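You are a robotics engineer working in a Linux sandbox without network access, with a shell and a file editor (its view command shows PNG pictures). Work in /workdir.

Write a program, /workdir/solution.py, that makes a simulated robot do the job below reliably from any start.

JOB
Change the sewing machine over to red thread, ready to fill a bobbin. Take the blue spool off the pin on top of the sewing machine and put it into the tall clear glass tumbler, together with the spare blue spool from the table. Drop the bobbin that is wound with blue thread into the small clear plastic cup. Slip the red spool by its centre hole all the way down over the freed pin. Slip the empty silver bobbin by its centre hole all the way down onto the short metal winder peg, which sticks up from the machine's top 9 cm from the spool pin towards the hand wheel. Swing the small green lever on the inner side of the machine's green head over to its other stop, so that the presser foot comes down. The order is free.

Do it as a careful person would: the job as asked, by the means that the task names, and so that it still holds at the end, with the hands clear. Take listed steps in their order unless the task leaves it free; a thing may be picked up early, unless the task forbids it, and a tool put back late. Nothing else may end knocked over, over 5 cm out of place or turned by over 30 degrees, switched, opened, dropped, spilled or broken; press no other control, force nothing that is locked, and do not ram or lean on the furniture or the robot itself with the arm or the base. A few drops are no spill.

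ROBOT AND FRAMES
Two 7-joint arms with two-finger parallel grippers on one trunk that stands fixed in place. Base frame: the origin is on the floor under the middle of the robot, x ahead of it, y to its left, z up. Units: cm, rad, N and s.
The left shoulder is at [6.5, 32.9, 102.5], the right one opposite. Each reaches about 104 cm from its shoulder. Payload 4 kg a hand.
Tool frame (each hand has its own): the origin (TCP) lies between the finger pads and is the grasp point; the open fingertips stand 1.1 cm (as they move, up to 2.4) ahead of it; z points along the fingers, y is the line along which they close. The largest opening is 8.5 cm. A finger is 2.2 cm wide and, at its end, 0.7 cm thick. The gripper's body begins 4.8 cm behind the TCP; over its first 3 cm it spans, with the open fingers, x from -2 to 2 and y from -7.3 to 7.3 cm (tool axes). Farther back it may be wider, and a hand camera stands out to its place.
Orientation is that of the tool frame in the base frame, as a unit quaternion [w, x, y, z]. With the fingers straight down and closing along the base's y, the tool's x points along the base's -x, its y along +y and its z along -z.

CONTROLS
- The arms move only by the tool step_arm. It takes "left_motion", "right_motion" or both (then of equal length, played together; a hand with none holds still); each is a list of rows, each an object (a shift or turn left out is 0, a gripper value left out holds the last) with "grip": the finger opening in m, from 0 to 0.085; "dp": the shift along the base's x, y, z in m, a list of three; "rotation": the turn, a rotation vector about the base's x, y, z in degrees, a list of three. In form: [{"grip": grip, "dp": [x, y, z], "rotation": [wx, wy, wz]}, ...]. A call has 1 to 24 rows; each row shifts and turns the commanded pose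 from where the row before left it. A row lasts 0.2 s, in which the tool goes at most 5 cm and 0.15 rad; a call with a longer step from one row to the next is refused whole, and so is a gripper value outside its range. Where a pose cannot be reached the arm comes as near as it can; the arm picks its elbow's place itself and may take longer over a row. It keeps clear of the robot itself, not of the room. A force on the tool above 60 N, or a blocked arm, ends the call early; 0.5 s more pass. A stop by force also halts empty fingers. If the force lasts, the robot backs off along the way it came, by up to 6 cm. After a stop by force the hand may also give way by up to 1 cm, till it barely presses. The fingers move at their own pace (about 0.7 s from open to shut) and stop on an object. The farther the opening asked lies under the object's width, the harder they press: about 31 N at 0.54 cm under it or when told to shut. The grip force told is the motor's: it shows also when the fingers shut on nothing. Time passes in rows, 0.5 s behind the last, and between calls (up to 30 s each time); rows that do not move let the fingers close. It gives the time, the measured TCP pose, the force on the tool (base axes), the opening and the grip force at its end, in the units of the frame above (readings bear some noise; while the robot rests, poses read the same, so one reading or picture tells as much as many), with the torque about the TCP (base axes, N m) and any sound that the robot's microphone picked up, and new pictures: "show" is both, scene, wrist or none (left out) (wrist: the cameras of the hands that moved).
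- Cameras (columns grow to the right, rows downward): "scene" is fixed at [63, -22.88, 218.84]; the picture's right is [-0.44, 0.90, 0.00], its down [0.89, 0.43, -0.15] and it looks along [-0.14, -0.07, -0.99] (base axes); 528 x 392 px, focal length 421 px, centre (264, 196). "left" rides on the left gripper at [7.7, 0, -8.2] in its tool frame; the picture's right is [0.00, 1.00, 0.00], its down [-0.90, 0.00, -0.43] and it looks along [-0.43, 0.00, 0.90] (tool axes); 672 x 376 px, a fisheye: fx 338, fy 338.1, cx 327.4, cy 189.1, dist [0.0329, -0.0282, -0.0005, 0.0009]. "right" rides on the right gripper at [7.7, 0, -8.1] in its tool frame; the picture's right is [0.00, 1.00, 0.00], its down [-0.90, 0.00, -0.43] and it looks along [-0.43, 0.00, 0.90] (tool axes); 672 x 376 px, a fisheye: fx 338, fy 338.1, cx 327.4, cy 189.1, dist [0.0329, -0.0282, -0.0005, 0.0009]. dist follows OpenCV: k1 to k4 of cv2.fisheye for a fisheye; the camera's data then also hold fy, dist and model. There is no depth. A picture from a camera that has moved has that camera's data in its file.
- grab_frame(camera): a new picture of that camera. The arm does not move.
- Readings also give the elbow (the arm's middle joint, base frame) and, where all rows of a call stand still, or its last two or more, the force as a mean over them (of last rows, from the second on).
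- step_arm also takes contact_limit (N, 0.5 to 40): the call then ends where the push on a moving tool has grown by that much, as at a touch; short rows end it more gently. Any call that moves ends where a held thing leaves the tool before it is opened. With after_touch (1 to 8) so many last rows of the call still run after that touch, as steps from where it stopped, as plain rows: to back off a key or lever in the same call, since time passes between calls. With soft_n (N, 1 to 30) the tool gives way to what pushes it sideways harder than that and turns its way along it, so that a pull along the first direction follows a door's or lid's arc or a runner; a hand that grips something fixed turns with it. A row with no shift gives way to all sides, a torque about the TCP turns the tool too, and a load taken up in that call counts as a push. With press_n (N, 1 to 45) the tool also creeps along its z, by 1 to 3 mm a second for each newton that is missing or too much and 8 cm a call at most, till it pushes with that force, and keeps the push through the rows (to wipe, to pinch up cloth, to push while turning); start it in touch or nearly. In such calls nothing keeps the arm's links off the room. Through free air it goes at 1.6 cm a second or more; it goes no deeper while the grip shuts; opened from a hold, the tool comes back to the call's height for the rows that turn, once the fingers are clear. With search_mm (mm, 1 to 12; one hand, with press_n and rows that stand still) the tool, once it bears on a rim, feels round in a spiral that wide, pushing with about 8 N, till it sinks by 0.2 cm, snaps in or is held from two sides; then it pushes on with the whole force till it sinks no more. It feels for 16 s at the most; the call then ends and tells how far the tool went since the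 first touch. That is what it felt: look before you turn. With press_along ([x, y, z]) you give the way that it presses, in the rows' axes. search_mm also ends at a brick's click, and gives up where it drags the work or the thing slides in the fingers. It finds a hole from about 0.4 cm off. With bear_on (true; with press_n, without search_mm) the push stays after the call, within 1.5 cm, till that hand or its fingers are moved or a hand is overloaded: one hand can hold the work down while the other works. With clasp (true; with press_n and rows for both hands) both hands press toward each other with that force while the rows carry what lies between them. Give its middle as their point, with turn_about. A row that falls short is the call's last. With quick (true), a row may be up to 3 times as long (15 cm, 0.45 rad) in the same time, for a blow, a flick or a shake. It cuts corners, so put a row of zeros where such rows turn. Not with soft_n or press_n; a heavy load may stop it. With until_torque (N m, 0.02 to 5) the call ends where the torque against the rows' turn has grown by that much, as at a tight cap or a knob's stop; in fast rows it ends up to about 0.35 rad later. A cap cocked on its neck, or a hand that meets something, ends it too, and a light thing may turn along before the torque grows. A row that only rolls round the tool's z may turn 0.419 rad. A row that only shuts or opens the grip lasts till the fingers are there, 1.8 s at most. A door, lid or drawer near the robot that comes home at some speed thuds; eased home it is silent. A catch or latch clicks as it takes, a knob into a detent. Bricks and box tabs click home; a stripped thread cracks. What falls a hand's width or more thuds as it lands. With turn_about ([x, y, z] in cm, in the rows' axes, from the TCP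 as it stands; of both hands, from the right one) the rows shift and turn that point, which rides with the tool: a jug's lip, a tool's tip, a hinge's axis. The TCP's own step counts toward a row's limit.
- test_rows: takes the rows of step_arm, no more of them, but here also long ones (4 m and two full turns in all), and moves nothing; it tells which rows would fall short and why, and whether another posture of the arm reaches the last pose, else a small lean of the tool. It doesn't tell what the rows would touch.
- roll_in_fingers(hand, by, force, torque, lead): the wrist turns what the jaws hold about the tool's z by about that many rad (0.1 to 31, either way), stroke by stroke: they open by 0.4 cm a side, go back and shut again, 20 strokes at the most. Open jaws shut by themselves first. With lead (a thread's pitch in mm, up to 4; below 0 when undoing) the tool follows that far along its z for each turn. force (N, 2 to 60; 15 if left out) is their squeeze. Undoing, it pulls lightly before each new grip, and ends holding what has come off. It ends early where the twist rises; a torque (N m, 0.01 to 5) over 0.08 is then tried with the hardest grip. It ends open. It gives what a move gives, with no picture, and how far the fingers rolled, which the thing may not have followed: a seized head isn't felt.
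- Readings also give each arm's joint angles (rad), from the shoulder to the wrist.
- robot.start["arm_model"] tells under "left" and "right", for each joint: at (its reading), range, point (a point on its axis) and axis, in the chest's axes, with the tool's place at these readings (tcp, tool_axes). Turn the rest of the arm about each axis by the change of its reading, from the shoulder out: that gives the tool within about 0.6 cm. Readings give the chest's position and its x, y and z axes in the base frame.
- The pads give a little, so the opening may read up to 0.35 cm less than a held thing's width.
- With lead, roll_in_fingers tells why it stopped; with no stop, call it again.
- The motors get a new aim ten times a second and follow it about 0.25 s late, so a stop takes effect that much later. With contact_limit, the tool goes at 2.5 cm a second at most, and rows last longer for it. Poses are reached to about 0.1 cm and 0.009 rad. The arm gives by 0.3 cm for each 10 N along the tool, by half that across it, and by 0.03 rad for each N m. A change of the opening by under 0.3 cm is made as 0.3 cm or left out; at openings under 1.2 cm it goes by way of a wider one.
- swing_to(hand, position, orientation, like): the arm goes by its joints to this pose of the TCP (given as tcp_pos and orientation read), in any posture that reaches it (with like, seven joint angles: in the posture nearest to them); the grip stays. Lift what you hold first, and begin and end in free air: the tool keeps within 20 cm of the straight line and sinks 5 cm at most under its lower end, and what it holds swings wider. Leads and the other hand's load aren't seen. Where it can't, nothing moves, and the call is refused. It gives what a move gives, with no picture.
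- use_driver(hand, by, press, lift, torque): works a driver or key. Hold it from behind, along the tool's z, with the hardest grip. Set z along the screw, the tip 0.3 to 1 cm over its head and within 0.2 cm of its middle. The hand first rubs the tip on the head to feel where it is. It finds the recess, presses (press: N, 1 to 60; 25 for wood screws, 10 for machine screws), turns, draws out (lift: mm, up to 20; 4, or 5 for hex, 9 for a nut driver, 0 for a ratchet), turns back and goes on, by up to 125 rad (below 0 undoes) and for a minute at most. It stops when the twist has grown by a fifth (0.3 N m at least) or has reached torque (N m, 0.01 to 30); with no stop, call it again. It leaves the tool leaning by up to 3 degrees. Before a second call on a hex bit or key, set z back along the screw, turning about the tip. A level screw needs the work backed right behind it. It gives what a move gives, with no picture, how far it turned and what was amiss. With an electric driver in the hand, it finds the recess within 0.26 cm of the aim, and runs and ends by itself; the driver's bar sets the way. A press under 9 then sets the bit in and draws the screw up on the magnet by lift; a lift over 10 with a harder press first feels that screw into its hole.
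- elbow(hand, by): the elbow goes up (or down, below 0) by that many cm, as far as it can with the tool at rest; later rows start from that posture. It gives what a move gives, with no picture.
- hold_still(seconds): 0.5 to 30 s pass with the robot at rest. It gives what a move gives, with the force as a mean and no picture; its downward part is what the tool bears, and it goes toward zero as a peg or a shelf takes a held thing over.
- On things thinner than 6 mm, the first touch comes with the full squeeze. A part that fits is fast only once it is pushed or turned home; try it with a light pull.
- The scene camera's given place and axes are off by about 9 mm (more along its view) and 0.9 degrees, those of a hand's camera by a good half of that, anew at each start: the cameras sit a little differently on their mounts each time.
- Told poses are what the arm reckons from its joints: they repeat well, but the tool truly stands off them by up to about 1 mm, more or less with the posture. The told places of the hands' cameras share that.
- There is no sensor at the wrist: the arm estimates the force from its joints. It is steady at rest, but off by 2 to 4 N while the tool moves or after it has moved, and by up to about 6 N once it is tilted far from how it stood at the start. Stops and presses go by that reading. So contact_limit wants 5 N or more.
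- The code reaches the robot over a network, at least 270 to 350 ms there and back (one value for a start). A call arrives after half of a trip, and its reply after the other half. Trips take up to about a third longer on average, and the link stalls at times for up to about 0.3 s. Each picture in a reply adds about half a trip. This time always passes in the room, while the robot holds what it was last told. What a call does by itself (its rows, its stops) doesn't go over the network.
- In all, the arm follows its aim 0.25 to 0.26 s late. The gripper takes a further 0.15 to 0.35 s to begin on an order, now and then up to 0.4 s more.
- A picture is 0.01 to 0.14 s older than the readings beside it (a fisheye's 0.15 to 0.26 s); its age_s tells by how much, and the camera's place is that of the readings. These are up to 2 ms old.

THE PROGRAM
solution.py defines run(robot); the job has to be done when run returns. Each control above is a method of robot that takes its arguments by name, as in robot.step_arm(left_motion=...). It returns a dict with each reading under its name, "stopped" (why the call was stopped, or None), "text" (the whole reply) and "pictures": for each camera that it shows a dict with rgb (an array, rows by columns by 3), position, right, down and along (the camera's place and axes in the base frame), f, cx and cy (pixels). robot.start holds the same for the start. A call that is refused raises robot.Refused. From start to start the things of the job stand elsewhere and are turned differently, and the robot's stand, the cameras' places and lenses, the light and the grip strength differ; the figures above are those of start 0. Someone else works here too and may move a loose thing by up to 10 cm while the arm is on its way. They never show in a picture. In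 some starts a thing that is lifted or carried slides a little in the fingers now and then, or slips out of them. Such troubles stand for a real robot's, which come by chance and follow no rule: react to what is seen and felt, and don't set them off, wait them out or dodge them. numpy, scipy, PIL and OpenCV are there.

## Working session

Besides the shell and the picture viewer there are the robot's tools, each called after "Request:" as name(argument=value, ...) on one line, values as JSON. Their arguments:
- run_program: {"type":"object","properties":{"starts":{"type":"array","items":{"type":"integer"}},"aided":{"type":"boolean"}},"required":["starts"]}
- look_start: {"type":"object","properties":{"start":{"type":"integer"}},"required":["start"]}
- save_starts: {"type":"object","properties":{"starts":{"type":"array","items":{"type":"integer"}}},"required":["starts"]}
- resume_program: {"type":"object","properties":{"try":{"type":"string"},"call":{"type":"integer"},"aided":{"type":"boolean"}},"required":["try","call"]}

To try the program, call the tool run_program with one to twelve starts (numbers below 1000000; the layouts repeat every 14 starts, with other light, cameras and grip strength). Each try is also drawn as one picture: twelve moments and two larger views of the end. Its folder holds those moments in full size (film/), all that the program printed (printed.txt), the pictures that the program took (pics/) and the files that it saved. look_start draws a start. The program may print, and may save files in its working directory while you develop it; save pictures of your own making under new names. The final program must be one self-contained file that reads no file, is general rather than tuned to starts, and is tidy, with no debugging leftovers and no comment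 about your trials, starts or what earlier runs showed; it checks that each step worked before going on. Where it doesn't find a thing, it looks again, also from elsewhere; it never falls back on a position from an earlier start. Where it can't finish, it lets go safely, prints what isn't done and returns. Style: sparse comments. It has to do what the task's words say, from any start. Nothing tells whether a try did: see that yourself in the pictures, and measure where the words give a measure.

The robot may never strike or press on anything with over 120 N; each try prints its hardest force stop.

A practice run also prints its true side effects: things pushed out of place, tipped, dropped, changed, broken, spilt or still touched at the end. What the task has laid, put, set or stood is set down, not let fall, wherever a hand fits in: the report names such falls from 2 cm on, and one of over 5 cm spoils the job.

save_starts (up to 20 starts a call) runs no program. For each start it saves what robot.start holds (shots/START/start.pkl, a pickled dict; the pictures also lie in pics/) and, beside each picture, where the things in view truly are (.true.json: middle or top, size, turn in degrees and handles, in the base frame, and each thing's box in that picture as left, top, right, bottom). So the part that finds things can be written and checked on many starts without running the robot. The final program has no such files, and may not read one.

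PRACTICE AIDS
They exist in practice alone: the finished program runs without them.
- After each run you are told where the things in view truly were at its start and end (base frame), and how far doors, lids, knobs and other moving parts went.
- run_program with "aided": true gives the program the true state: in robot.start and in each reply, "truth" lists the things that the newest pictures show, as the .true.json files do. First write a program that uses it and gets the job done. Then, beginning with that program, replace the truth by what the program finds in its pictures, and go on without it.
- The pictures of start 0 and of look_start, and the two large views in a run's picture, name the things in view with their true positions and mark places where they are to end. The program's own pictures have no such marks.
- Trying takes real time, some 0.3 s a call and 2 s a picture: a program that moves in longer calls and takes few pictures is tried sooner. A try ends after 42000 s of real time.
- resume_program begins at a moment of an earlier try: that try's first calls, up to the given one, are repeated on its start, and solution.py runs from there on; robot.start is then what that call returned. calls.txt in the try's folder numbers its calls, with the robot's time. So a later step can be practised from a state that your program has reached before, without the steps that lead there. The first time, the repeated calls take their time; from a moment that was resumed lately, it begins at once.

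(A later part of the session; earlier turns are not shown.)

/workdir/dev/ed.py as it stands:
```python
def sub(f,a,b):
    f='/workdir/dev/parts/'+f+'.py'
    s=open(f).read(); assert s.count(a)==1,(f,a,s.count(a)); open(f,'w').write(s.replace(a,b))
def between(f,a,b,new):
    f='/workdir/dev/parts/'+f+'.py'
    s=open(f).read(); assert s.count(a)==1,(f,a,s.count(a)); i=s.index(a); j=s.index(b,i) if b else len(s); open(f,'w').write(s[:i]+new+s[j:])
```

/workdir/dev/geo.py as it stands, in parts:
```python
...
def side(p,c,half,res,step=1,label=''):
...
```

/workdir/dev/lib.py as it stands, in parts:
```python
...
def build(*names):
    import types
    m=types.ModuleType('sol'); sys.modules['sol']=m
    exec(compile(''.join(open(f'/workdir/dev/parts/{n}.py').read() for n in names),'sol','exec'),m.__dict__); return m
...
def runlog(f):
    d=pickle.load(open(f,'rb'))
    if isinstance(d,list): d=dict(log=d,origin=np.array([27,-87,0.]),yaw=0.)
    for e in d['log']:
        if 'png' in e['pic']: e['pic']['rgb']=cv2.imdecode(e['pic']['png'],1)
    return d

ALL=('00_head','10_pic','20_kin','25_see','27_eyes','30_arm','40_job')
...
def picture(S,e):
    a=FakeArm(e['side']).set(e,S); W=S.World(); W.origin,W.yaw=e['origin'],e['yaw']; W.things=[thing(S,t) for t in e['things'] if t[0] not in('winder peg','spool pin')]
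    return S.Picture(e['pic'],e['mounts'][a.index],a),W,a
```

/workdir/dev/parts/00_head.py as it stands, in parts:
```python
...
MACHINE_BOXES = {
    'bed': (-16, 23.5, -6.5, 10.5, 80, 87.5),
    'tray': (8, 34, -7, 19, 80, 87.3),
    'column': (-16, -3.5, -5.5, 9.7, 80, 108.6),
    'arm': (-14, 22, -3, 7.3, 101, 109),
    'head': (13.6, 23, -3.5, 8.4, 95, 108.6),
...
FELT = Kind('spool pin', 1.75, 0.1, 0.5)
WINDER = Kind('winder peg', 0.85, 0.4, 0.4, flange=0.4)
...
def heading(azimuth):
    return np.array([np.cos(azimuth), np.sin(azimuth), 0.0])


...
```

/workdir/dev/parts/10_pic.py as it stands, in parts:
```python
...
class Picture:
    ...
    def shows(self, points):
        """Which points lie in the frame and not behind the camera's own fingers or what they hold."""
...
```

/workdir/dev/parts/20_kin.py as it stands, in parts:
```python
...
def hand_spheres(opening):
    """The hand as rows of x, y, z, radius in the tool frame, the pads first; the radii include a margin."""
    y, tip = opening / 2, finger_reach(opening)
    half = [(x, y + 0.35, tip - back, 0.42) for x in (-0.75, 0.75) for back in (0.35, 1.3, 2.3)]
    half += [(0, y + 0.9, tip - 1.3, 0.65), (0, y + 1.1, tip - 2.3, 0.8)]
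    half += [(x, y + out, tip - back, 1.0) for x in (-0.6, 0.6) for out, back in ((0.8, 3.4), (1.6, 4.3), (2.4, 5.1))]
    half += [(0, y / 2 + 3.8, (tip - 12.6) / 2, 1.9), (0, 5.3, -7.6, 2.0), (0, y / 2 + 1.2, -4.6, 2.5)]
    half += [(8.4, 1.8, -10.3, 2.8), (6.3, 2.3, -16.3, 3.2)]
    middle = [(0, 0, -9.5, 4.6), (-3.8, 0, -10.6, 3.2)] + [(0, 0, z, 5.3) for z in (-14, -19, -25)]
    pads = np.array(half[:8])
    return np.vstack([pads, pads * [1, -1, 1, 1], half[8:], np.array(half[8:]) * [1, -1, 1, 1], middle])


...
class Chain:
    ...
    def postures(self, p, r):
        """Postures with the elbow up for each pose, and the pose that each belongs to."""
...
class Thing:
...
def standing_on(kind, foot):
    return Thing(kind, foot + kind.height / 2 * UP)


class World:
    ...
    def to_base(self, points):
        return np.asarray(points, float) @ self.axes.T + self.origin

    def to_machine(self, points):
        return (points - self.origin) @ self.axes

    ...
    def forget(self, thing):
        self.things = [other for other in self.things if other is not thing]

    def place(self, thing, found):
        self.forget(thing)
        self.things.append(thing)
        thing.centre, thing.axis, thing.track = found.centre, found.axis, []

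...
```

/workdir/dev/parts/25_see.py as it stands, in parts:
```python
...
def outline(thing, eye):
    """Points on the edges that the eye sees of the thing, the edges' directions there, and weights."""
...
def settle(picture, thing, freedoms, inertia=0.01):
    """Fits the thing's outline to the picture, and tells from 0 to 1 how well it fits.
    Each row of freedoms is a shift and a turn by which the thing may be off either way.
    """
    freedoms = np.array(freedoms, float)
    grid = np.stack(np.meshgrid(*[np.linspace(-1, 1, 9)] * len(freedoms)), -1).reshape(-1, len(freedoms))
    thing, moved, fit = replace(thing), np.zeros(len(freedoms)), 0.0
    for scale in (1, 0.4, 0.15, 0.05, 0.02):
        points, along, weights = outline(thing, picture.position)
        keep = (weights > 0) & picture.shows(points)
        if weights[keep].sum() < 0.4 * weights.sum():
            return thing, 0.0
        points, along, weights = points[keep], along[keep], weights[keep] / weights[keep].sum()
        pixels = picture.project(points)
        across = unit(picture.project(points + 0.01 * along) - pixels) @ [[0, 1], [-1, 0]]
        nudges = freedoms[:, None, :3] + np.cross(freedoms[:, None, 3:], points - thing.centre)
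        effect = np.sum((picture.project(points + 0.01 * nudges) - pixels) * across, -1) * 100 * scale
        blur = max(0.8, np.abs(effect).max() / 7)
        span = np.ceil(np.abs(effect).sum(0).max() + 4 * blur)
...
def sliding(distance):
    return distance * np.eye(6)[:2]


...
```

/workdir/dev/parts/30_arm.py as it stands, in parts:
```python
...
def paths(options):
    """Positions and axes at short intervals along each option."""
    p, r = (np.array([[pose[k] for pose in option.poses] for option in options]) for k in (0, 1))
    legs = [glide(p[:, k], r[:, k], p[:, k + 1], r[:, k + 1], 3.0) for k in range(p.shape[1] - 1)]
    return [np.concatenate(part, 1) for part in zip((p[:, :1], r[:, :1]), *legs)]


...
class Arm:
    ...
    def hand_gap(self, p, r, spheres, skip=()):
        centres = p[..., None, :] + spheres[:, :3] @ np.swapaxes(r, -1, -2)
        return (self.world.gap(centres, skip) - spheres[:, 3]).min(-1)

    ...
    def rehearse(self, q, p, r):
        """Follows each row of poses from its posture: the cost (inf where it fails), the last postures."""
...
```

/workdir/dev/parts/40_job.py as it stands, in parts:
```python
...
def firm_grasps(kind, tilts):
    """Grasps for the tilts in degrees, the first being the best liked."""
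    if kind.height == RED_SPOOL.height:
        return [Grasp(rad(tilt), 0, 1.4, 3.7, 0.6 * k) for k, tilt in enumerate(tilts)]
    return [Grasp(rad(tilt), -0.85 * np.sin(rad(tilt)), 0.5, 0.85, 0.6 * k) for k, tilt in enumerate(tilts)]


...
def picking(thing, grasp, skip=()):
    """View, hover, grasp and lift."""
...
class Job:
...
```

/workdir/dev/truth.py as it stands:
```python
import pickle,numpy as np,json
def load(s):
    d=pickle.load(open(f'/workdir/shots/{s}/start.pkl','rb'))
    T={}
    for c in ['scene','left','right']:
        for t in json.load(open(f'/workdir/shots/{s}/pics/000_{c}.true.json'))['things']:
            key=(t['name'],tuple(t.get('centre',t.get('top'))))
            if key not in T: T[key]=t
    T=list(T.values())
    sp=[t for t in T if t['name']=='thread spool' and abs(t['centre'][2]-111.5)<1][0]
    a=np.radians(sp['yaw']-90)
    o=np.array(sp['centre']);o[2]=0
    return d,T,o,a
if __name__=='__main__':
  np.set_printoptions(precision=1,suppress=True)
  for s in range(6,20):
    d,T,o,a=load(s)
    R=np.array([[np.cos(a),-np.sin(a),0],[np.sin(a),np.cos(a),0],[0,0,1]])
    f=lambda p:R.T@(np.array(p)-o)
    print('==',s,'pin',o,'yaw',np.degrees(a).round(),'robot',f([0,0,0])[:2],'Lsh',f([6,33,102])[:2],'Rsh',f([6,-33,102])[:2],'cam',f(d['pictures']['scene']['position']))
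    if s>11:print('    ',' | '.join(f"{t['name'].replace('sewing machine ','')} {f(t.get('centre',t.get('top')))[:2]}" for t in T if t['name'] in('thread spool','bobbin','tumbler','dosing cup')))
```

```bash
cd /workdir/dev && cat > plan.py <<'E'
from lib import *
from truth import load
class FakeRobot:
    class Refused(Exception): pass
    def __init__(s,d): s.start=d
def layout(s):
    d,T,o,a=load(s)
    for s2 in (s%14,s%14+14,s%14+28):
        if s2<40:
            for t in load(s2)[1]:
                p=np.array(t.get('centre',t.get('top')))
                if not any(u['name']==t['name'] and np.linalg.norm(np.array(u.get('centre',u.get('top')))-p)<1 for u in T): T.append(t)
    return d,T,o,a
def job(S,s):
    d,T,o,a=layout(s)
    J=S.Job(FakeRobot(d)); W=J.world; W.origin,W.yaw=o,a
    return J,T
if __name__=='__main__':
    S=build(*ALL)
    for s in range(14):
        J,T=job(S,s)
        print(s,'robot',J.world.to_machine(np.zeros(3))[:2],round(np.degrees(J.world.yaw)),' | '.join(f"{t['name']} {t.get('colour','')} {J.world.to_machine(np.array(t['centre']))[:2]}" for t in T if t['name'] in('thread spool','bobbin','tumbler','dosing cup')))
    print([t for t in T if t['name'] in('thread spool','bobbin')])
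E
python3 plan.py; sed -n 50,102p ../runs/016_start1/printed.txt | cut -c1-170
```

```text
0 robot [-52.  52.] 0 thread spool  [0. 0.] | tumbler  [36.9 34. ] | thread spool  [26.2 29.1] | bobbin  [33.1 25.1] | dosing cup  [41.6 14.6] | thread spool  [-5.7 32.7] | bobbin  [ 5.9 31.2] | thread spool  [ -5.9 -24.6]
1 robot [-27.01  86.97] 45 thread spool  [0. 0.] | tumbler  [12.8  35.43] | thread spool  [25.31 27.86] | bobbin  [33.02 21.99] | dosing cup  [35.21 29.7 ] | thread spool  [-1.48 35.14] | bobbin  [ 5.37 32.24]
2 robot [-2.05 91.99] 45 thread spool  [0. 0.] | tumbler  [16.62 33.3 ] | thread spool  [28.21 29.06] | bobbin  [29.98 24.61] | dosing cup  [41.15 28.57] | thread spool  [-2.62 34.86] | bobbin  [ 3.68 36.2 ]
3 robot [-27.  87.] 0 thread spool  [0. 0.] | tumbler  [12.8 27.2] | thread spool  [29.9 31. ] | bobbin  [36.3 20.9] | dosing cup  [38.4 28. ] | thread spool  [-7.2 35.3] | bobbin  [ 9.2 34.2]
4 robot [-47.  57.] 0 thread spool  [0. 0.] | tumbler  [16.7 34.2] | thread spool  [25.  32.5] | bobbin  [36.9 30.3] | dosing cup  [41.2 14. ] | thread spool  [-2.8 34.4] | bobbin  [ 3.  27.6]
5 robot [-11.95  91.99] 45 thread spool  [0. 0.] | tumbler  [29.06 34.44] | thread spool  [25.74 27.01] | bobbin  [32.95 24.18] | dosing cup  [39.67 29.91] | thread spool  [-0.64 28.64] | bobbin  [ 8.13 31.61]
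6 robot [-27.  87.] 90 thread spool  [0. 0.] | tumbler  [13.7 34. ] | thread spool  [31.5 24.3] | bobbin  [38.1 20.2] | dosing cup  [40.9 13.9] | thread spool  [-0.2 28.4] | bobbin  [ 6.7 27.9]
7 robot [-21.99  87.04] -225 thread spool  [0. 0.] | tumbler  [15.13 30.26] | thread spool  [25.17 28.14] | bobbin  [34.51 23.9 ] | dosing cup  [32.31 35.28] | thread spool  [ 0.78 29.63] | bobbin  [ 6.01 35.28]
8 robot [-12.  92.] 0 thread spool  [0. 0.] | tumbler  [17.2 33.1] | thread spool  [28.1 29. ] | bobbin  [33.  23.7] | dosing cup  [40.4 23.5] | thread spool  [-1.5 27.8] | bobbin  [ 7.2 29.7]
9 robot [-57.  57.] 0 thread spool  [0. 0.] | tumbler  [10.5 31.8] | thread spool  [25.1 36.7] | bobbin  [34.1 24.3] | dosing cup  [36.5 32.8] | thread spool  [ 0.6 22.5] | bobbin  [ 3.5 30. ]
10 robot [-47.02  66.96] 45 thread spool  [0. 0.] | tumbler  [12.45 29.27] | thread spool  [28.85 34.65] | bobbin  [36.27 25.24] | dosing cup  [41.51 15.49] | thread spool  [-8.49 32.67] | bobbin  [ 1.91 25.95]
11 robot [-42.    61.94] 45 thread spool  [0. 0.] | tumbler  [32.67 35.21] | thread spool  [25.31 25.17] | bobbin  [33.8  22.49] | dosing cup  [42.64 25.24] | thread spool  [-1.63 34.01] | bobbin  [ 7.14 27.93]
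12 robot [-47.  57.] 0 thread spool  [0. 0.] | tumbler  [13.5 31.7] | thread spool  [27.6 28. ] | bobbin  [31.9 24.2] | dosing cup  [39.8 17.6] | thread spool  [-6.3 30.5] | bobbin  [ 2.  23.3]
13 robot [-47.02  77.  ] 45 thread spool  [0. 0.] | tumbler  [16.62 33.3 ] | thread spool  [26.59 29.7 ] | bobbin  [35.71 21.71] | dosing cup  [35.64 32.53] | thread spool  [-5.23 31.4 ] | bobbin  [ 3.75 24.82]
[{'name': 'thread spool', 'centre': [87.7, -21.2, 111.5], 'size': [3.1, 2.7, 5.0], 'yaw': 135.0, 'tilt': 0, 'foot_top_z': [109.0, 114.0], 'box': [368, 168, 389, 186]}, {'name': 'thread spool', 'centre': [85.5, 18.6, 82.5], 'size': [3.1, 2.7, 5.0], 'yaw': 148.0, 'tilt': 0, 'foot_top_z': [80.0, 85.0], 'box': [221, 95, 235, 112]}, {'name': 'bobbin', 'centre': [97.6, 19.4, 80.6], 'size': [2.1, 1.8, 1.2], 'yaw': -147.0, 'tilt': 0, 'foot_top_z': [80.0, 81.1], 'box': [251, 65, 259, 74]}, {'name': 'thread spool', 'centre': [61.8, -2.7, 82.5], 'size': [3.1, 2.7, 5.0], 'yaw': 63.0, 'tilt': 0, 'foot_top_z': [80.0, 85.0], 'box': [228, 218, 241, 230]}, {'name': 'bobbin', 'centre': [72.8, -1.0, 80.6], 'size': [2.1, 1.8, 1.2], 'yaw': -108.0, 'tilt': 0, 'foot_top_z': [80.0, 81.1], 'box': [253, 184, 261, 192]}]
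  [20] t110 run.stow.approach r cpu0.9: blue_bobbin[-0.01 -0.09]
    reach right az 14 q [ 0.1   0.56  0.6   2.02 -1.45  1.27  2.43] cpu0.2
    load[21] [-0.48  0.04  3.53] pitch 35.0 change [0.02 0.14 0.02] 0.0 op 3.07 err [-0.05 -0.04  0.03] tilt 20 believed 20
  [21] t115 approach.search.view r cpu0.8: cup[-0.  -0.1] blue_bobbin[-0.01 -0.12] tumbler[-0.11 -0.14]
    reach right az -21 q [ 1.1   0.49  1.03  1.89 -1.08  0.58  0.99] cpu0.2
    load[22] [-0.45 -0.    3.55] pitch 35.0 change [ 0.02 -0.05  0.02] -0.0 op 3.07 err [-0.01  0.01  0.  ] tilt 0 believed 0
  [22] t120 run.stow.approach r cpu0.8: tumbler[-0.03 -0.03]
    count_spools (1, array([-1.43, -0.39, -0.  ])) cpu0.1
    load[23] [-0.48  0.02  3.53] pitch 35.0 change [-0.02  0.02 -0.02] 0.0 op 3.07 err [ 0.02 -0.01  0.01] tilt 0 believed 0
  [23] t123 run.stow.approach r cpu1.0: blue_bobbin[-0.01 -0.14]
    reach right az 14 q [ 0.04  0.54  0.51  2.01 -1.43  1.23  2.42] cpu0.3
    load[24] [-0.49  0.06  3.52] pitch 35.0 change [-0.01  0.04 -0.01] 0.0 op 3.07 err [-0.   -0.04  0.07] tilt 20 believed 20
  [24] t128 approach.search.view r cpu0.9: cup[ 0.03 -0.1 ] blue_bobbin[ 0.01 -0.14] tumbler[-0.1  -0.13]
    reach right az -23 q [ 1.07  0.47  0.96  1.89 -1.01  0.53  0.9 ] cpu0.3
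    load[25] [-0.53  0.    3.49] pitch 35.0 change [-0.04 -0.06 -0.03] -0.0 op 3.07 err [-0.06 -0.05  0.08] tilt 0 believed 0
  [25] t133 run.stow.approach r cpu0.7: tumbler[-0.08 -0.05]
    count_spools (1, array([-1.44, -0.41, -0.  ])) cpu0.1
    load[26] [-0.48  0.    3.53] pitch 35.0 change [ 0.05 -0.    0.03] 0.0 op 3.07 err [ 0.05 -0.1   0.05] tilt 0 believed 0
  [26] t136 run.stow.approach r cpu1.0: blue_bobbin[ 0.02 -0.14]
    reach right az 14 q [-0.02  0.53  0.41  2.01 -1.42  1.17  2.41] cpu0.3
    load[27] [-0.5  -0.    3.51] pitch 35.0 change [-0.02 -0.   -0.01] 0.0 op 3.07 err [-0.04 -0.08  0.25] tilt 20 believed 20
  [27] t142 approach.search.view r cpu0.8: cup[-0.09 -0.05] blue_bobbin[-0.06 -0.09] tumbler[-0.29 -0.12]
   REFUSED it found no way there; nothing moved
    reach right az -30 q [ 1.37  0.8   1.52  1.89 -1.32  0.88  0.91] cpu0.4
    load[28] [-0.48  0.02  3.53] pitch 35.0 change [0.02 0.02 0.01] -0.0 op 3.07 err [-0.02 -0.03  0.04] tilt 0 believed 0
  [28] t162 run.stow.approach r cpu0.7: tumbler[-0.1  -0.08]
    count_spools (1, array([-1.4 , -0.41, -0.  ])) cpu0.1
    load[29] [-0.46  0.01  3.54] pitch 35.0 change [ 0.02 -0.02  0.01] 0.0 op 3.07 err [ 0.04 -0.08  0.01] tilt 0 believed 0
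  [29] t165 run.stow.approach r cpu0.9: blue_bobbin[ 0.02 -0.16]
    reach right az 14 q [ 0.29  0.65  0.9   2.02 -1.52  1.47  2.44] cpu0.2
    load[30] [-0.47  0.06  3.54] pitch 35.0 change [-0.01  0.05 -0.  ] 0.0 op 3.07 err [ 0.   -0.11  0.03] tilt 20 believed 20
  [30] t171 approach.search.view r cpu0.8: cup[ 0.04 -0.09] blue_bobbin[ 0.02 -0.16] tumbler[-0.06 -0.14]
    reach right az -22 q [ 1.26  0.72  1.43  1.9  -1.35  0.89  1.15] cpu0.2
    load[31] [-0.52  0.07  3.5 ] pitch 35.0 change [-0.05  0.01 -0.03] -0.0 op 3.07 err [-0.01 -0.1   0.09] tilt 0 believed 0
  [31] t176 run.stow.approach r cpu0.8: tumbler[-0.07 -0.08]
    count_spools (1, array([-1.42, -0.42, -0.  ])) cpu0.1
    load[32] [-0.46  0.02  3.54] pitch 35.0 change [ 0.05 -0.05  0.04] 0.0 op 3.07 err [ 0.03 -0.09  0.07] tilt 0 believed 0
  [32] t179 run.stow.approach r cpu1.0: blue_bobbin[ 0.04 -0.16]
    reach right az 14 q [ 0.26  0.63  0.85  2.02 -1.5   1.43  2.44] cpu0.3
    load[33] [-0.45  0.05  3.55] pitch 35.0 change [0.01 0.03 0.01] 0.0 op 3.07 err [ 0.   -0.13  0.16] tilt 20 believed 20
  [33] t184 approach.search.view r cpu0.8: cup[ 0.05 -0.1 ] blue_bobbin[ 0.03 -0.17] tumbler[-0.06 -0.14]
Trouble: the way keeps changing
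recover t 184.2
set_down [-6. 26. 80.] t 186.5
    reach right az 14 q [ 0.36  0.59  1.    1.77 -1.15  1.35  2.09] cpu0.2
    load[34] [-0.39  0.04  3.59] pitch 35.0 change [ 0.06 -0.01  0.04] 0.0 op 3.07 err [ 0.02 -0.06  0.1 ] tilt 0 believed 0
  [34] t188 recover.set_down.approach r cpu0.7: red_spool[-0.09  0.05] empty_bobbin[-0.05  0.01]
    load[35] [-0.43  0.03  3.57] pitch 35.0 change [-0.03 -0.01 -0.02] 0.0 op 3.07 err [-0.03 -0.05  0.11] tilt 0 believed 0
  [35] t191 recover.set_down.approach r cpu0.7: red_spool[-0.04  0.05] empty_bobbin[0.02 0.02]
    creep True left [0.04 0.02 1.1 ] lag [0.04 0.02 0.2 ] F [-1.1  0.9  2.1] cpu0.0
    let_go (array([ 57.53, -28.65,  80.11]), 4.06) cpu0.0
stow blue spool t 203.6
    choose ([('r', 12), ('r', 2), ('r', 21), ('r', 28), ('r', 35), ('l', 12), ('r', 44)], ('right', 12)) cpu0.6
```

```bash
cd /workdir/dev && cat >> plan.py <<'E'
def furnish(S,J,T):
    W=J.world
    def mk(th,t): W.place(th,S.Thing(th.kind,np.array(t['centre'],float)))
    m=lambda t:W.to_machine(np.array(t['centre']))
    for t in T:
        if t['name']=='thread spool':
            p=m(t)
            if p[2]>100: mk(J.used,t)
            elif p[1]>0: mk(J.spare if p[0]>15 else J.red,t)
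        if t['name']=='bobbin': mk(J.wound if m(t)[0]>20 else J.empty,t)
        if t['name']=='tumbler': mk(J.tumbler,t)
        if t['name']=='dosing cup': mk(J.cup,t)
    J.pin=S.standing_on(S.FELT,W.to_base(S.PIN_FOOT)-S.FELT.height*S.UP)
    J.peg=S.standing_on(S.WINDER,W.to_base(S.PEG_FOOT)-S.WINDER.height*S.UP)
E
cat > c2.py <<'E'
from plan import *
S=build(*ALL)
J,T=job(S,int(sys.argv[1])); furnish(S,J,T); W=J.world
for th in (J.spare,J.used): W.forget(th)
print([ (a.side,W.to_machine(a.chain.shoulder)) for a in J.arms])
print('az  ',' '.join(f'{(np.degrees(a-W.yaw)+180)%360-180:6.0f}' for a in S.AZIMUTHS))
for tilt in (-15,-5,5,15,25,35,45,58):
    g=S.firm_grasps(S.BLUE_BOBBIN,(tilt,))[0]; ways=S.picking(J.wound,g)
    p,r=S.paths(ways.options); sp=S.hand_spheres(ways.opening)
    gap=J.arms[0].hand_gap(p,r,sp,ways.skip).min(1)
    out=[]
    for k,o in enumerate(ways.options):
        s=''
        for a in J.arms:
            q,ow=a.chain.postures(p[k:k+1,0],r[k:k+1,0])
            s+=a.side[0] if len(q) and np.isfinite(a.rehearse(q,p[[k]*len(q)],r[[k]*len(q)])[0]).any() else '.'
        out.append(f'{gap[k]:4.1f}{s}')
    print(f'{tilt:4d}',' '.join(out))
E
python3 c2.py 1
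```

```text
[('left', array([  0.95, 106.47, 102.47])), ('right', array([-46.48,  59.03, 102.47]))]
az      -45    -30    -15      0     15     30     45     60     75     90    105    120    135    150    165   -180   -165   -150   -135   -120   -105    -90    -75    -60
 -15 -2.0.. -2.0.. -1.8.. -1.4.. -0.9.. -0.1..  0.3..  0.3..  0.3..  0.3..  0.3..  0.2.. -0.9.. -1.4.. -1.4.. -1.5.. -1.8.. -2.0.. -2.0.. -1.8.. -1.3.. -1.0.. -1.5.. -1.8..
  -5 -1.3.. -1.5.. -1.6.. -1.5.. -1.3.. -0.9.. -0.4..  0.1..  0.3..  0.3..  0.3.. -0.6.. -1.3.. -1.3.. -1.3.. -1.5.. -1.6.. -1.5.. -1.3.. -0.9.. -0.3.. -0.0.. -0.5.. -1.3..
   5 -1.3.. -1.3.. -1.3.. -1.5.. -1.6.. -1.5.. -1.3.. -0.9.. -0.3.. -0.0.. -0.5.. -1.3.. -1.3.. -1.5.. -1.6.. -1.5.. -1.3.. -0.9.. -0.4..  0.1..  0.3..  0.3..  0.3.. -0.6..
  15 -0.9.. -1.4.. -1.4.. -1.5.. -1.8.. -2.0.. -2.0.. -1.8.. -1.3.. -1.0.. -1.5.. -1.8.. -2.0.. -2.0.. -1.8.. -1.4.. -0.9.. -0.1..  0.3..  0.3..  0.3..  0.3..  0.3..  0.2..
  25 -0.6.. -1.6.. -1.8.. -1.8.. -2.1.. -2.5.. -2.5.. -2.5.. -2.1.. -1.9.. -2.4.. -2.5.. -2.5.. -2.4.. -1.6.. -1.0.. -0.6.. -0.1..  0.1..  0.2..  0.2..  0.2..  0.1.. -0.2..
  35 -0.8.r -1.1.r -1.9.r -1.9.. -2.3.. -2.5.. -3.2.. -3.4.. -2.4.. -2.5.. -2.5.. -2.5.. -2.5.. -1.9.. -1.0.. -0.6.. -0.9.. -0.7.. -0.8.. -0.6.. -0.1.. -0.6.. -0.8.. -0.7..
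  45 -1.0lr -0.6.r -1.9.r -1.9.r -3.0.. -3.0.. -5.3.. -5.3.. -3.0.. -3.0.. -2.5.. -2.5.. -1.9.. -1.2.. -1.0.. -0.6.. -1.0.. -1.4.. -1.7.. -1.6.. -1.0.. -1.6l. -1.7l. -1.3lr
  58 -1.9lr -0.8lr -2.0.r -2.0.r -4.0.. -5.2.. -5.3.. -5.3.. -4.4.. -4.4.. -3.1.. -2.5.. -1.9.. -1.0.. -0.8.. -0.5.. -1.9.. -1.9.. -2.5.. -2.5.. -2.3l. -2.5l. -2.5l. -1.9lr
```

```bash
cd /workdir/dev && cat > c2.py <<'E'
from plan import *
S=build(*ALL)
J,T=job(S,int(sys.argv[1])); furnish(S,J,T); W=J.world
for th in (J.spare,J.used): W.forget(th)
S.MACHINE_BOXES['tray']=(8,34,-7,19,80,87.05)
S.AZIMUTHS=W.yaw+np.radians(np.arange(-65,-14,2.5))
print('az  ',' '.join(f'{(np.degrees(a-W.yaw)+180)%360-180:6.0f}' for a in S.AZIMUTHS))
for tilt in range(24,50,2):
    g=S.firm_grasps(S.BLUE_BOBBIN,(tilt,))[0]; ways=S.picking(J.wound,g)
    p,r=S.paths(ways.options); sp=S.hand_spheres(ways.opening)
    gap=J.arms[0].hand_gap(p,r,sp,ways.skip).min(1)
    out=[]
    for k,o in enumerate(ways.options):
        s=''
        for a in J.arms:
            q,ow=a.chain.postures(p[k:k+1,0],r[k:k+1,0])
            s+=a.side[0] if len(q) and np.isfinite(a.rehearse(q,p[[k]*len(q)],r[[k]*len(q)])[0]).any() else '.'
        out.append(f'{gap[k]:4.1f}{s}')
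    print(f'{tilt:4d}',' '.join(out))
E
python3 c2.py 1; find / -iname "*2f85*" -o -iname "*robotiq*" 2>/dev/null | head -3
```

```text
az      -65    -62    -60    -58    -55    -52    -50    -48    -45    -42    -40    -38    -35    -32    -30    -28    -25    -22    -20    -18    -15
  24  0.1.. -0.0.. -0.2.. -0.3.. -0.4.. -0.4.. -0.5.. -0.5.. -0.6.. -0.6.. -0.7.. -0.9.. -1.1.. -1.3.. -1.4.. -1.5.. -1.5.. -1.5.. -1.5.. -1.5.. -1.5..
  26 -0.0.. -0.1.. -0.3.. -0.4.. -0.5.. -0.5.. -0.6.. -0.6.. -0.6.. -0.6.. -0.6.. -0.8.. -1.0.. -1.2.. -1.4.. -1.5.. -1.6.. -1.6.. -1.6.. -1.6.. -1.6..
  28 -0.2.. -0.3.. -0.4.. -0.5.. -0.6.. -0.6.. -0.7.. -0.7.. -0.7.. -0.7.. -0.6.. -0.7.. -1.0.. -1.2.. -1.4.. -1.5.. -1.6.. -1.7.. -1.7.. -1.7.. -1.7..
  30 -0.3.. -0.4.. -0.5.. -0.6.. -0.6.. -0.7.. -0.7.. -0.7.. -0.7.. -0.7.. -0.6.. -0.6.. -0.9.. -1.1.. -1.3.. -1.5.. -1.7.. -1.7.. -1.7.. -1.7.. -1.7..
  32 -0.5.. -0.5.. -0.6.. -0.7.. -0.7.. -0.8.. -0.8.. -0.8.. -0.8.. -0.7.. -0.7.. -0.6.. -0.8.. -1.0.. -1.2.r -1.5.r -1.7.r -1.8.r -1.8.r -1.8.. -1.8..
  34 -0.6.. -0.6.. -0.7.. -0.8.. -0.8.. -0.9.. -0.9.. -0.9.. -0.8.. -0.8.r -0.7.r -0.6.r -0.7.r -0.9.r -1.1.r -1.4.r -1.6.r -1.8.r -1.9.r -1.9.r -1.9.r
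  36 -0.8.. -0.8.. -0.8.. -0.8.. -0.9.. -0.9.. -0.9.r -0.9.r -0.9.r -0.8.r -0.7.r -0.6.r -0.5.r -0.8.r -1.0.r -1.3.r -1.5.r -1.7.r -1.9.r -1.9.r -1.9.r
  38 -0.9l. -0.9l. -0.9l. -0.9l. -1.0lr -1.0.r -1.0.r -1.0.r -0.9.r -0.8.r -0.7.r -0.6.r -0.5.r -0.7.r -0.9.r -1.2.r -1.4.r -1.7.r -1.9.r -1.9.r -1.9.r
  40 -1.1l. -1.0l. -1.0l. -1.0lr -1.0lr -1.0lr -1.0lr -1.0.r -0.9.r -0.8.r -0.7.r -0.6.r -0.5.r -0.6.r -0.9.r -1.1.r -1.4.r -1.6.r -1.8.r -1.9.r -1.9.r
  42 -1.3l. -1.2l. -1.1lr -1.0lr -1.0lr -1.0lr -1.0lr -1.0lr -1.0lr -0.9.r -0.7.r -0.6.r -0.5.r -0.5.r -0.8.r -1.0.r -1.3.r -1.5.r -1.8.r -1.9.r -1.9.r
  44 -1.4l. -1.3lr -1.2lr -1.1lr -1.0lr -1.0lr -1.0lr -1.0lr -1.0lr -0.9lr -0.7lr -0.7.r -0.6.r -0.5.r -0.7.r -0.9.r -1.2.r -1.5.r -1.7.r -1.9.r -1.9.r
  46 -1.6lr -1.5lr -1.3lr -1.2lr -1.1lr -1.0lr -1.0lr -1.0lr -1.0lr -0.9lr -0.9lr -0.8lr -0.7.r -0.6.r -0.6.r -0.9.r -1.1.r -1.4.r -1.7.r -1.9.r -1.9.r
  48 -1.7lr -1.6lr -1.5lr -1.3lr -1.2lr -1.0lr -1.0lr -1.0lr -1.0lr -1.0lr -1.0lr -0.9lr -0.8lr -0.6.r -0.5.r -0.8.r -1.1.r -1.3.r -1.6.r -1.9.r -1.9.r
```

```bash
cd /workdir/dev && python3 - <<'E'
from ed import *
between('20_kin','    half += [(x, y + out, tip - back, 1.0)','    half += [(8.4, 1.8',
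'''    half += [(x, y + out, tip - back, 0.85) for x in (-0.7, 0.7) for out, back in ((0.8, 3.4), (1.6, 4.4))]
    knuckle = np.linspace([y + 2.5, tip - 5.3], [5.65 + 0.15 * y, -6.3 - 0.55 * y], 4)
    half += [(x, *place, 0.85) for x in (-0.7, 0.7) for place in knuckle]
    half += [(0, 4.3, -7.6, 2.0)] + [(x, y + 0.8, tip - 4.5, 0.8) for x in (-1.35, 1.35)] + [(0, y / 2 + 1, -5, 2.4)]
''')
sub('00_head',"'tray': (8, 34, -7, 19, 80, 87.3)","'tray': (8, 34, -7, 19, 80, 87.1)")
E
cat >> c2.py <<'E'
g=S.firm_grasps(S.BLUE_BOBBIN,(38,))[0]; ways=S.picking(J.wound,g); p,r=S.paths(ways.options); sp=S.hand_spheres(ways.opening)
k=12
c=p[k][:,None]+sp[:,:3]@np.swapaxes(r[k],1,2); gap=W.gap(c,ways.skip)-sp[:,3]
for j in np.argsort(gap.min(0))[:8]: print(sp[j],gap[:,j].min(),gap[:,j].argmin(),W.to_machine(c[gap[:,j].argmin(),j]))
E
python3 c2.py 1
```

```text
az      -65    -62    -60    -58    -55    -52    -50    -48    -45    -42    -40    -38    -35    -32    -30    -28    -25    -22    -20    -18    -15
  24  0.1.. -0.1.. -0.2.. -0.3.. -0.4.. -0.5.. -0.5.. -0.6.. -0.6.. -0.6.. -0.5.. -0.6.. -0.8.. -0.8.. -0.8.. -0.8.. -0.8.. -0.8.. -0.8.. -0.8.. -0.8..
  26 -0.1.. -0.2.. -0.3.. -0.4.. -0.5.. -0.6.. -0.6.. -0.6.. -0.6.. -0.6.. -0.6.. -0.5.. -0.7.. -0.8.. -0.8.. -0.8.. -0.8.. -0.8.. -0.8.. -0.8.. -0.8..
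  28 -0.2.. -0.3.. -0.4.. -0.5.. -0.6.. -0.7.. -0.7.. -0.7.. -0.7.. -0.7.. -0.6.. -0.5.. -0.6.. -0.8.. -0.8.. -0.8.. -0.8.. -0.8.. -0.8.. -0.8.. -0.8..
  30 -0.3.. -0.4.. -0.5.. -0.6.. -0.7.. -0.8.. -0.8.. -0.8.. -0.8.. -0.7.. -0.6.. -0.5.. -0.5.. -0.7.. -0.8.. -0.8.. -0.8.. -0.8.. -0.8.. -0.8.. -0.8..
  32 -0.4.. -0.5.. -0.6.. -0.7.. -0.8.. -0.8.. -0.8.. -0.8.. -0.8.. -0.7.. -0.7.. -0.5.. -0.4.. -0.6.. -0.8.r -0.8.r -0.8.r -0.8.r -0.8.r -0.8.. -0.8..
  34 -0.5.. -0.6.. -0.7.. -0.8.. -0.8.. -0.8.. -0.8.. -0.8.. -0.8.. -0.8.r -0.7.r -0.6.r -0.4.r -0.5.r -0.7.r -0.8.r -0.8.r -0.8.r -0.8.r -0.8.r -0.8.r
  36 -0.6.. -0.7.. -0.8.. -0.8.. -0.8.. -0.8.. -0.8.r -0.8.r -0.8.r -0.8.r -0.7.r -0.5.r -0.4.r -0.4.r -0.6.r -0.8.r -0.8.r -0.8.r -0.8.r -0.8.r -0.8.r
  38 -0.7l. -0.8l. -0.8l. -0.8l. -0.8lr -0.8.r -0.8.r -0.8.r -0.8.r -0.8.r -0.7.r -0.5.r -0.4.r -0.3.r -0.5.r -0.7.r -0.8.r -0.8.r -0.8.r -0.8.r -0.8.r
  40 -0.8l. -0.8l. -0.8l. -0.8lr -0.8lr -0.8lr -0.8lr -0.8.r -0.8.r -0.8.r -0.7.r -0.5.r -0.4.r -0.3.r -0.4.r -0.6.r -0.8.r -0.8.r -0.8.r -0.8.r -0.8.r
  42 -0.9l. -0.8l. -0.8lr -0.8lr -0.8lr -0.8lr -0.8lr -0.8lr -0.8lr -0.8.r -0.7.r -0.6.r -0.4.r -0.3.r -0.3.r -0.5.r -0.8.r -0.8.r -0.8.r -0.8.r -0.8.r
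  44 -1.1l. -1.0lr -0.9lr -0.8lr -0.8lr -0.8lr -0.8lr -0.8lr -0.8lr -0.8lr -0.7lr -0.7.r -0.4.r -0.3.r -0.2.r -0.5.r -0.7.r -0.8.r -0.8.r -0.8.r -0.8.r
  46 -1.2lr -1.1lr -1.0lr -0.9lr -0.8lr -0.8lr -0.8lr -0.8lr -0.8lr -0.8lr -0.8lr -0.7lr -0.4.r -0.3.r -0.2.r -0.4.r -0.7.r -0.8.r -0.8.r -0.8.r -1.0.r
  48 -1.4lr -1.3lr -1.1lr -1.0lr -0.8lr -0.8lr -0.8lr -0.8lr -0.8lr -0.8lr -0.8lr -0.6lr -0.4lr -0.3.r -0.1.r -0.3.r -0.6.r -0.8.r -0.8.r -0.9.r -1.1.r
[-0.7  -4.15 -2.95  0.85] -0.3894599139690399 5 [32.82 27.2  84.62]
[ 0.7  -4.15 -2.95  0.85] -0.30371991395950315 5 [33.73 26.56 85.48]
[-0.7  -4.73 -4.37  0.85] -0.29123357534408567 5 [32.44 28.17 85.73]
[ 0.7   4.15 -2.95  0.85] -0.08584175109863279 5 [28.97 19.76 85.48]
[ 0.7   4.73 -4.37  0.85] -0.06212387084960935 5 [27.92 19.79 86.6 ]
[ 0.7   5.32 -5.79  0.85] 0.19867756366729739 5 [26.87 19.81 87.71]
[-0.75 -2.    2.    0.42] 0.26534088134765627 5 [34.05 23.71 80.69]
[-0.75  2.    2.    0.42] 0.26534088134765627 5 [31.76 20.43 80.69]
```

```bash
cd /workdir/dev && python3 - <<'E'
from ed import *
sub('25_see','weights[keep].sum() < 0.4 * weights.sum()','weights[keep].sum() < 0.12 * weights.sum()')
E
cat > c3.py <<'E'
from lib import *
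S=build(*ALL)
rng=np.random.default_rng(0)
for s in range(4):
    L=runlog(f'../runs/016_start{s}/log.pkl')['log']
    n=0
    for k,e in enumerate(L):
        if not e['load'] or not any(w in e['tag'] for w in('stow.approach','drop_bobbin.approach','check_unmoved')): continue
        P,W,a=picture(S,e)
        th=[t for t in W.things if t.kind is (S.TUMBLER if 'stow' in e['tag'] else S.CUP)][0]
        sh=P.shows(S.outline(th,P.position)[0]).mean()
        if sh>0.6: continue
        n+=1
        if n>40: break
        fit=S.settle(P,th,S.sliding(0.2))[1]
        # empty places: pretend the thing is elsewhere in the picture, with a random part of the ring shown
        fs=[]
        for _ in range(12):
            d=rng.uniform(5,12)*S.heading(rng.uniform(0,6.3)); o=S.Thing(th.kind,th.centre+d)
            h=P.shows(S.outline(o,P.position)[0]).mean()
            if 0.15<h<0.7: fs.append(S.settle(P,o,S.sliding(0.2))[1])
        print(s,k,th.kind.name,f'shown {sh:.2f} fit {fit:.2f} elsewhere',np.sort(fs)[::-1][:3])
E
python3 c3.py
```

```text
0 14 tumbler shown 0.54 fit 0.87 elsewhere [0.17 0.17 0.1 ]
0 17 tumbler shown 0.54 fit 0.87 elsewhere [0.29 0.26 0.26]
0 20 tumbler shown 0.54 fit 0.88 elsewhere [0.17 0.1 ]
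0 23 tumbler shown 0.54 fit 0.88 elsewhere [0.14 0.14 0.12]
0 30 tumbler shown 0.23 fit 0.90 elsewhere [0.25 0.25]
0 33 tumbler shown 0.25 fit 0.91 elsewhere [0.3  0.29 0.21]
0 36 tumbler shown 0.29 fit 0.90 elsewhere [0.27 0.26 0.16]
0 39 tumbler shown 0.29 fit 0.90 elsewhere [0.27 0.25 0.16]
0 42 tumbler shown 0.27 fit 0.90 elsewhere [0.28 0.25 0.23]
0 50 tumbler shown 0.25 fit 0.91 elsewhere [0.25 0.16 0.09]
0 53 tumbler shown 0.29 fit 0.90 elsewhere [0.27 0.24 0.05]
0 56 tumbler shown 0.29 fit 0.90 elsewhere [0.22 0.14 0.13]
0 59 tumbler shown 0.27 fit 0.90 elsewhere [0.23 0.12 0.05]
0 62 tumbler shown 0.29 fit 0.90 elsewhere [0.25 0.24 0.23]
0 83 cup shown 0.58 fit 0.85 elsewhere [0.23 0.23 0.17]
0 84 cup shown 0.27 fit 0.80 elsewhere [0.16 0.11 0.1 ]
0 87 cup shown 0.25 fit 0.80 elsewhere []
0 89 cup shown 0.56 fit 0.85 elsewhere [0.19 0.13 0.11]
0 90 cup shown 0.27 fit 0.80 elsewhere [0.15 0.12 0.12]
0 93 cup shown 0.27 fit 0.81 elsewhere [0.15 0.15 0.12]
0 96 cup shown 0.27 fit 0.80 elsewhere [0.25 0.15]
0 106 cup shown 0.31 fit 0.80 elsewhere [0.33 0.13]
0 109 cup shown 0.29 fit 0.81 elsewhere [0.19 0.15 0.06]
1 14 tumbler shown 0.56 fit 0.66 elsewhere [0.19 0.18 0.04]
1 20 tumbler shown 0.33 fit 0.87 elsewhere [0.24 0.21 0.11]
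1 23 tumbler shown 0.29 fit 0.89 elsewhere [0.35 0.3  0.28]
1 26 tumbler shown 0.29 fit 0.90 elsewhere [0.28 0.26 0.15]
1 29 tumbler shown 0.33 fit 0.88 elsewhere [0.29 0.17]
1 32 tumbler shown 0.31 fit 0.88 elsewhere [0.25 0.11 0.1 ]
2 15 tumbler shown 0.56 fit 0.78 elsewhere [0.36 0.29 0.25]
2 22 tumbler shown 0.52 fit 0.83 elsewhere [0.24 0.21 0.18]
2 43 cup shown 0.58 fit 0.72 elsewhere [0.12 0.09]
3 15 tumbler shown 0.58 fit 0.57 elsewhere [0.34 0.29 0.27]
3 22 tumbler shown 0.58 fit 0.79 elsewhere [0.13 0.11 0.08]
3 43 cup shown 0.56 fit 0.66 elsewhere [0.12 0.12 0.07]
```

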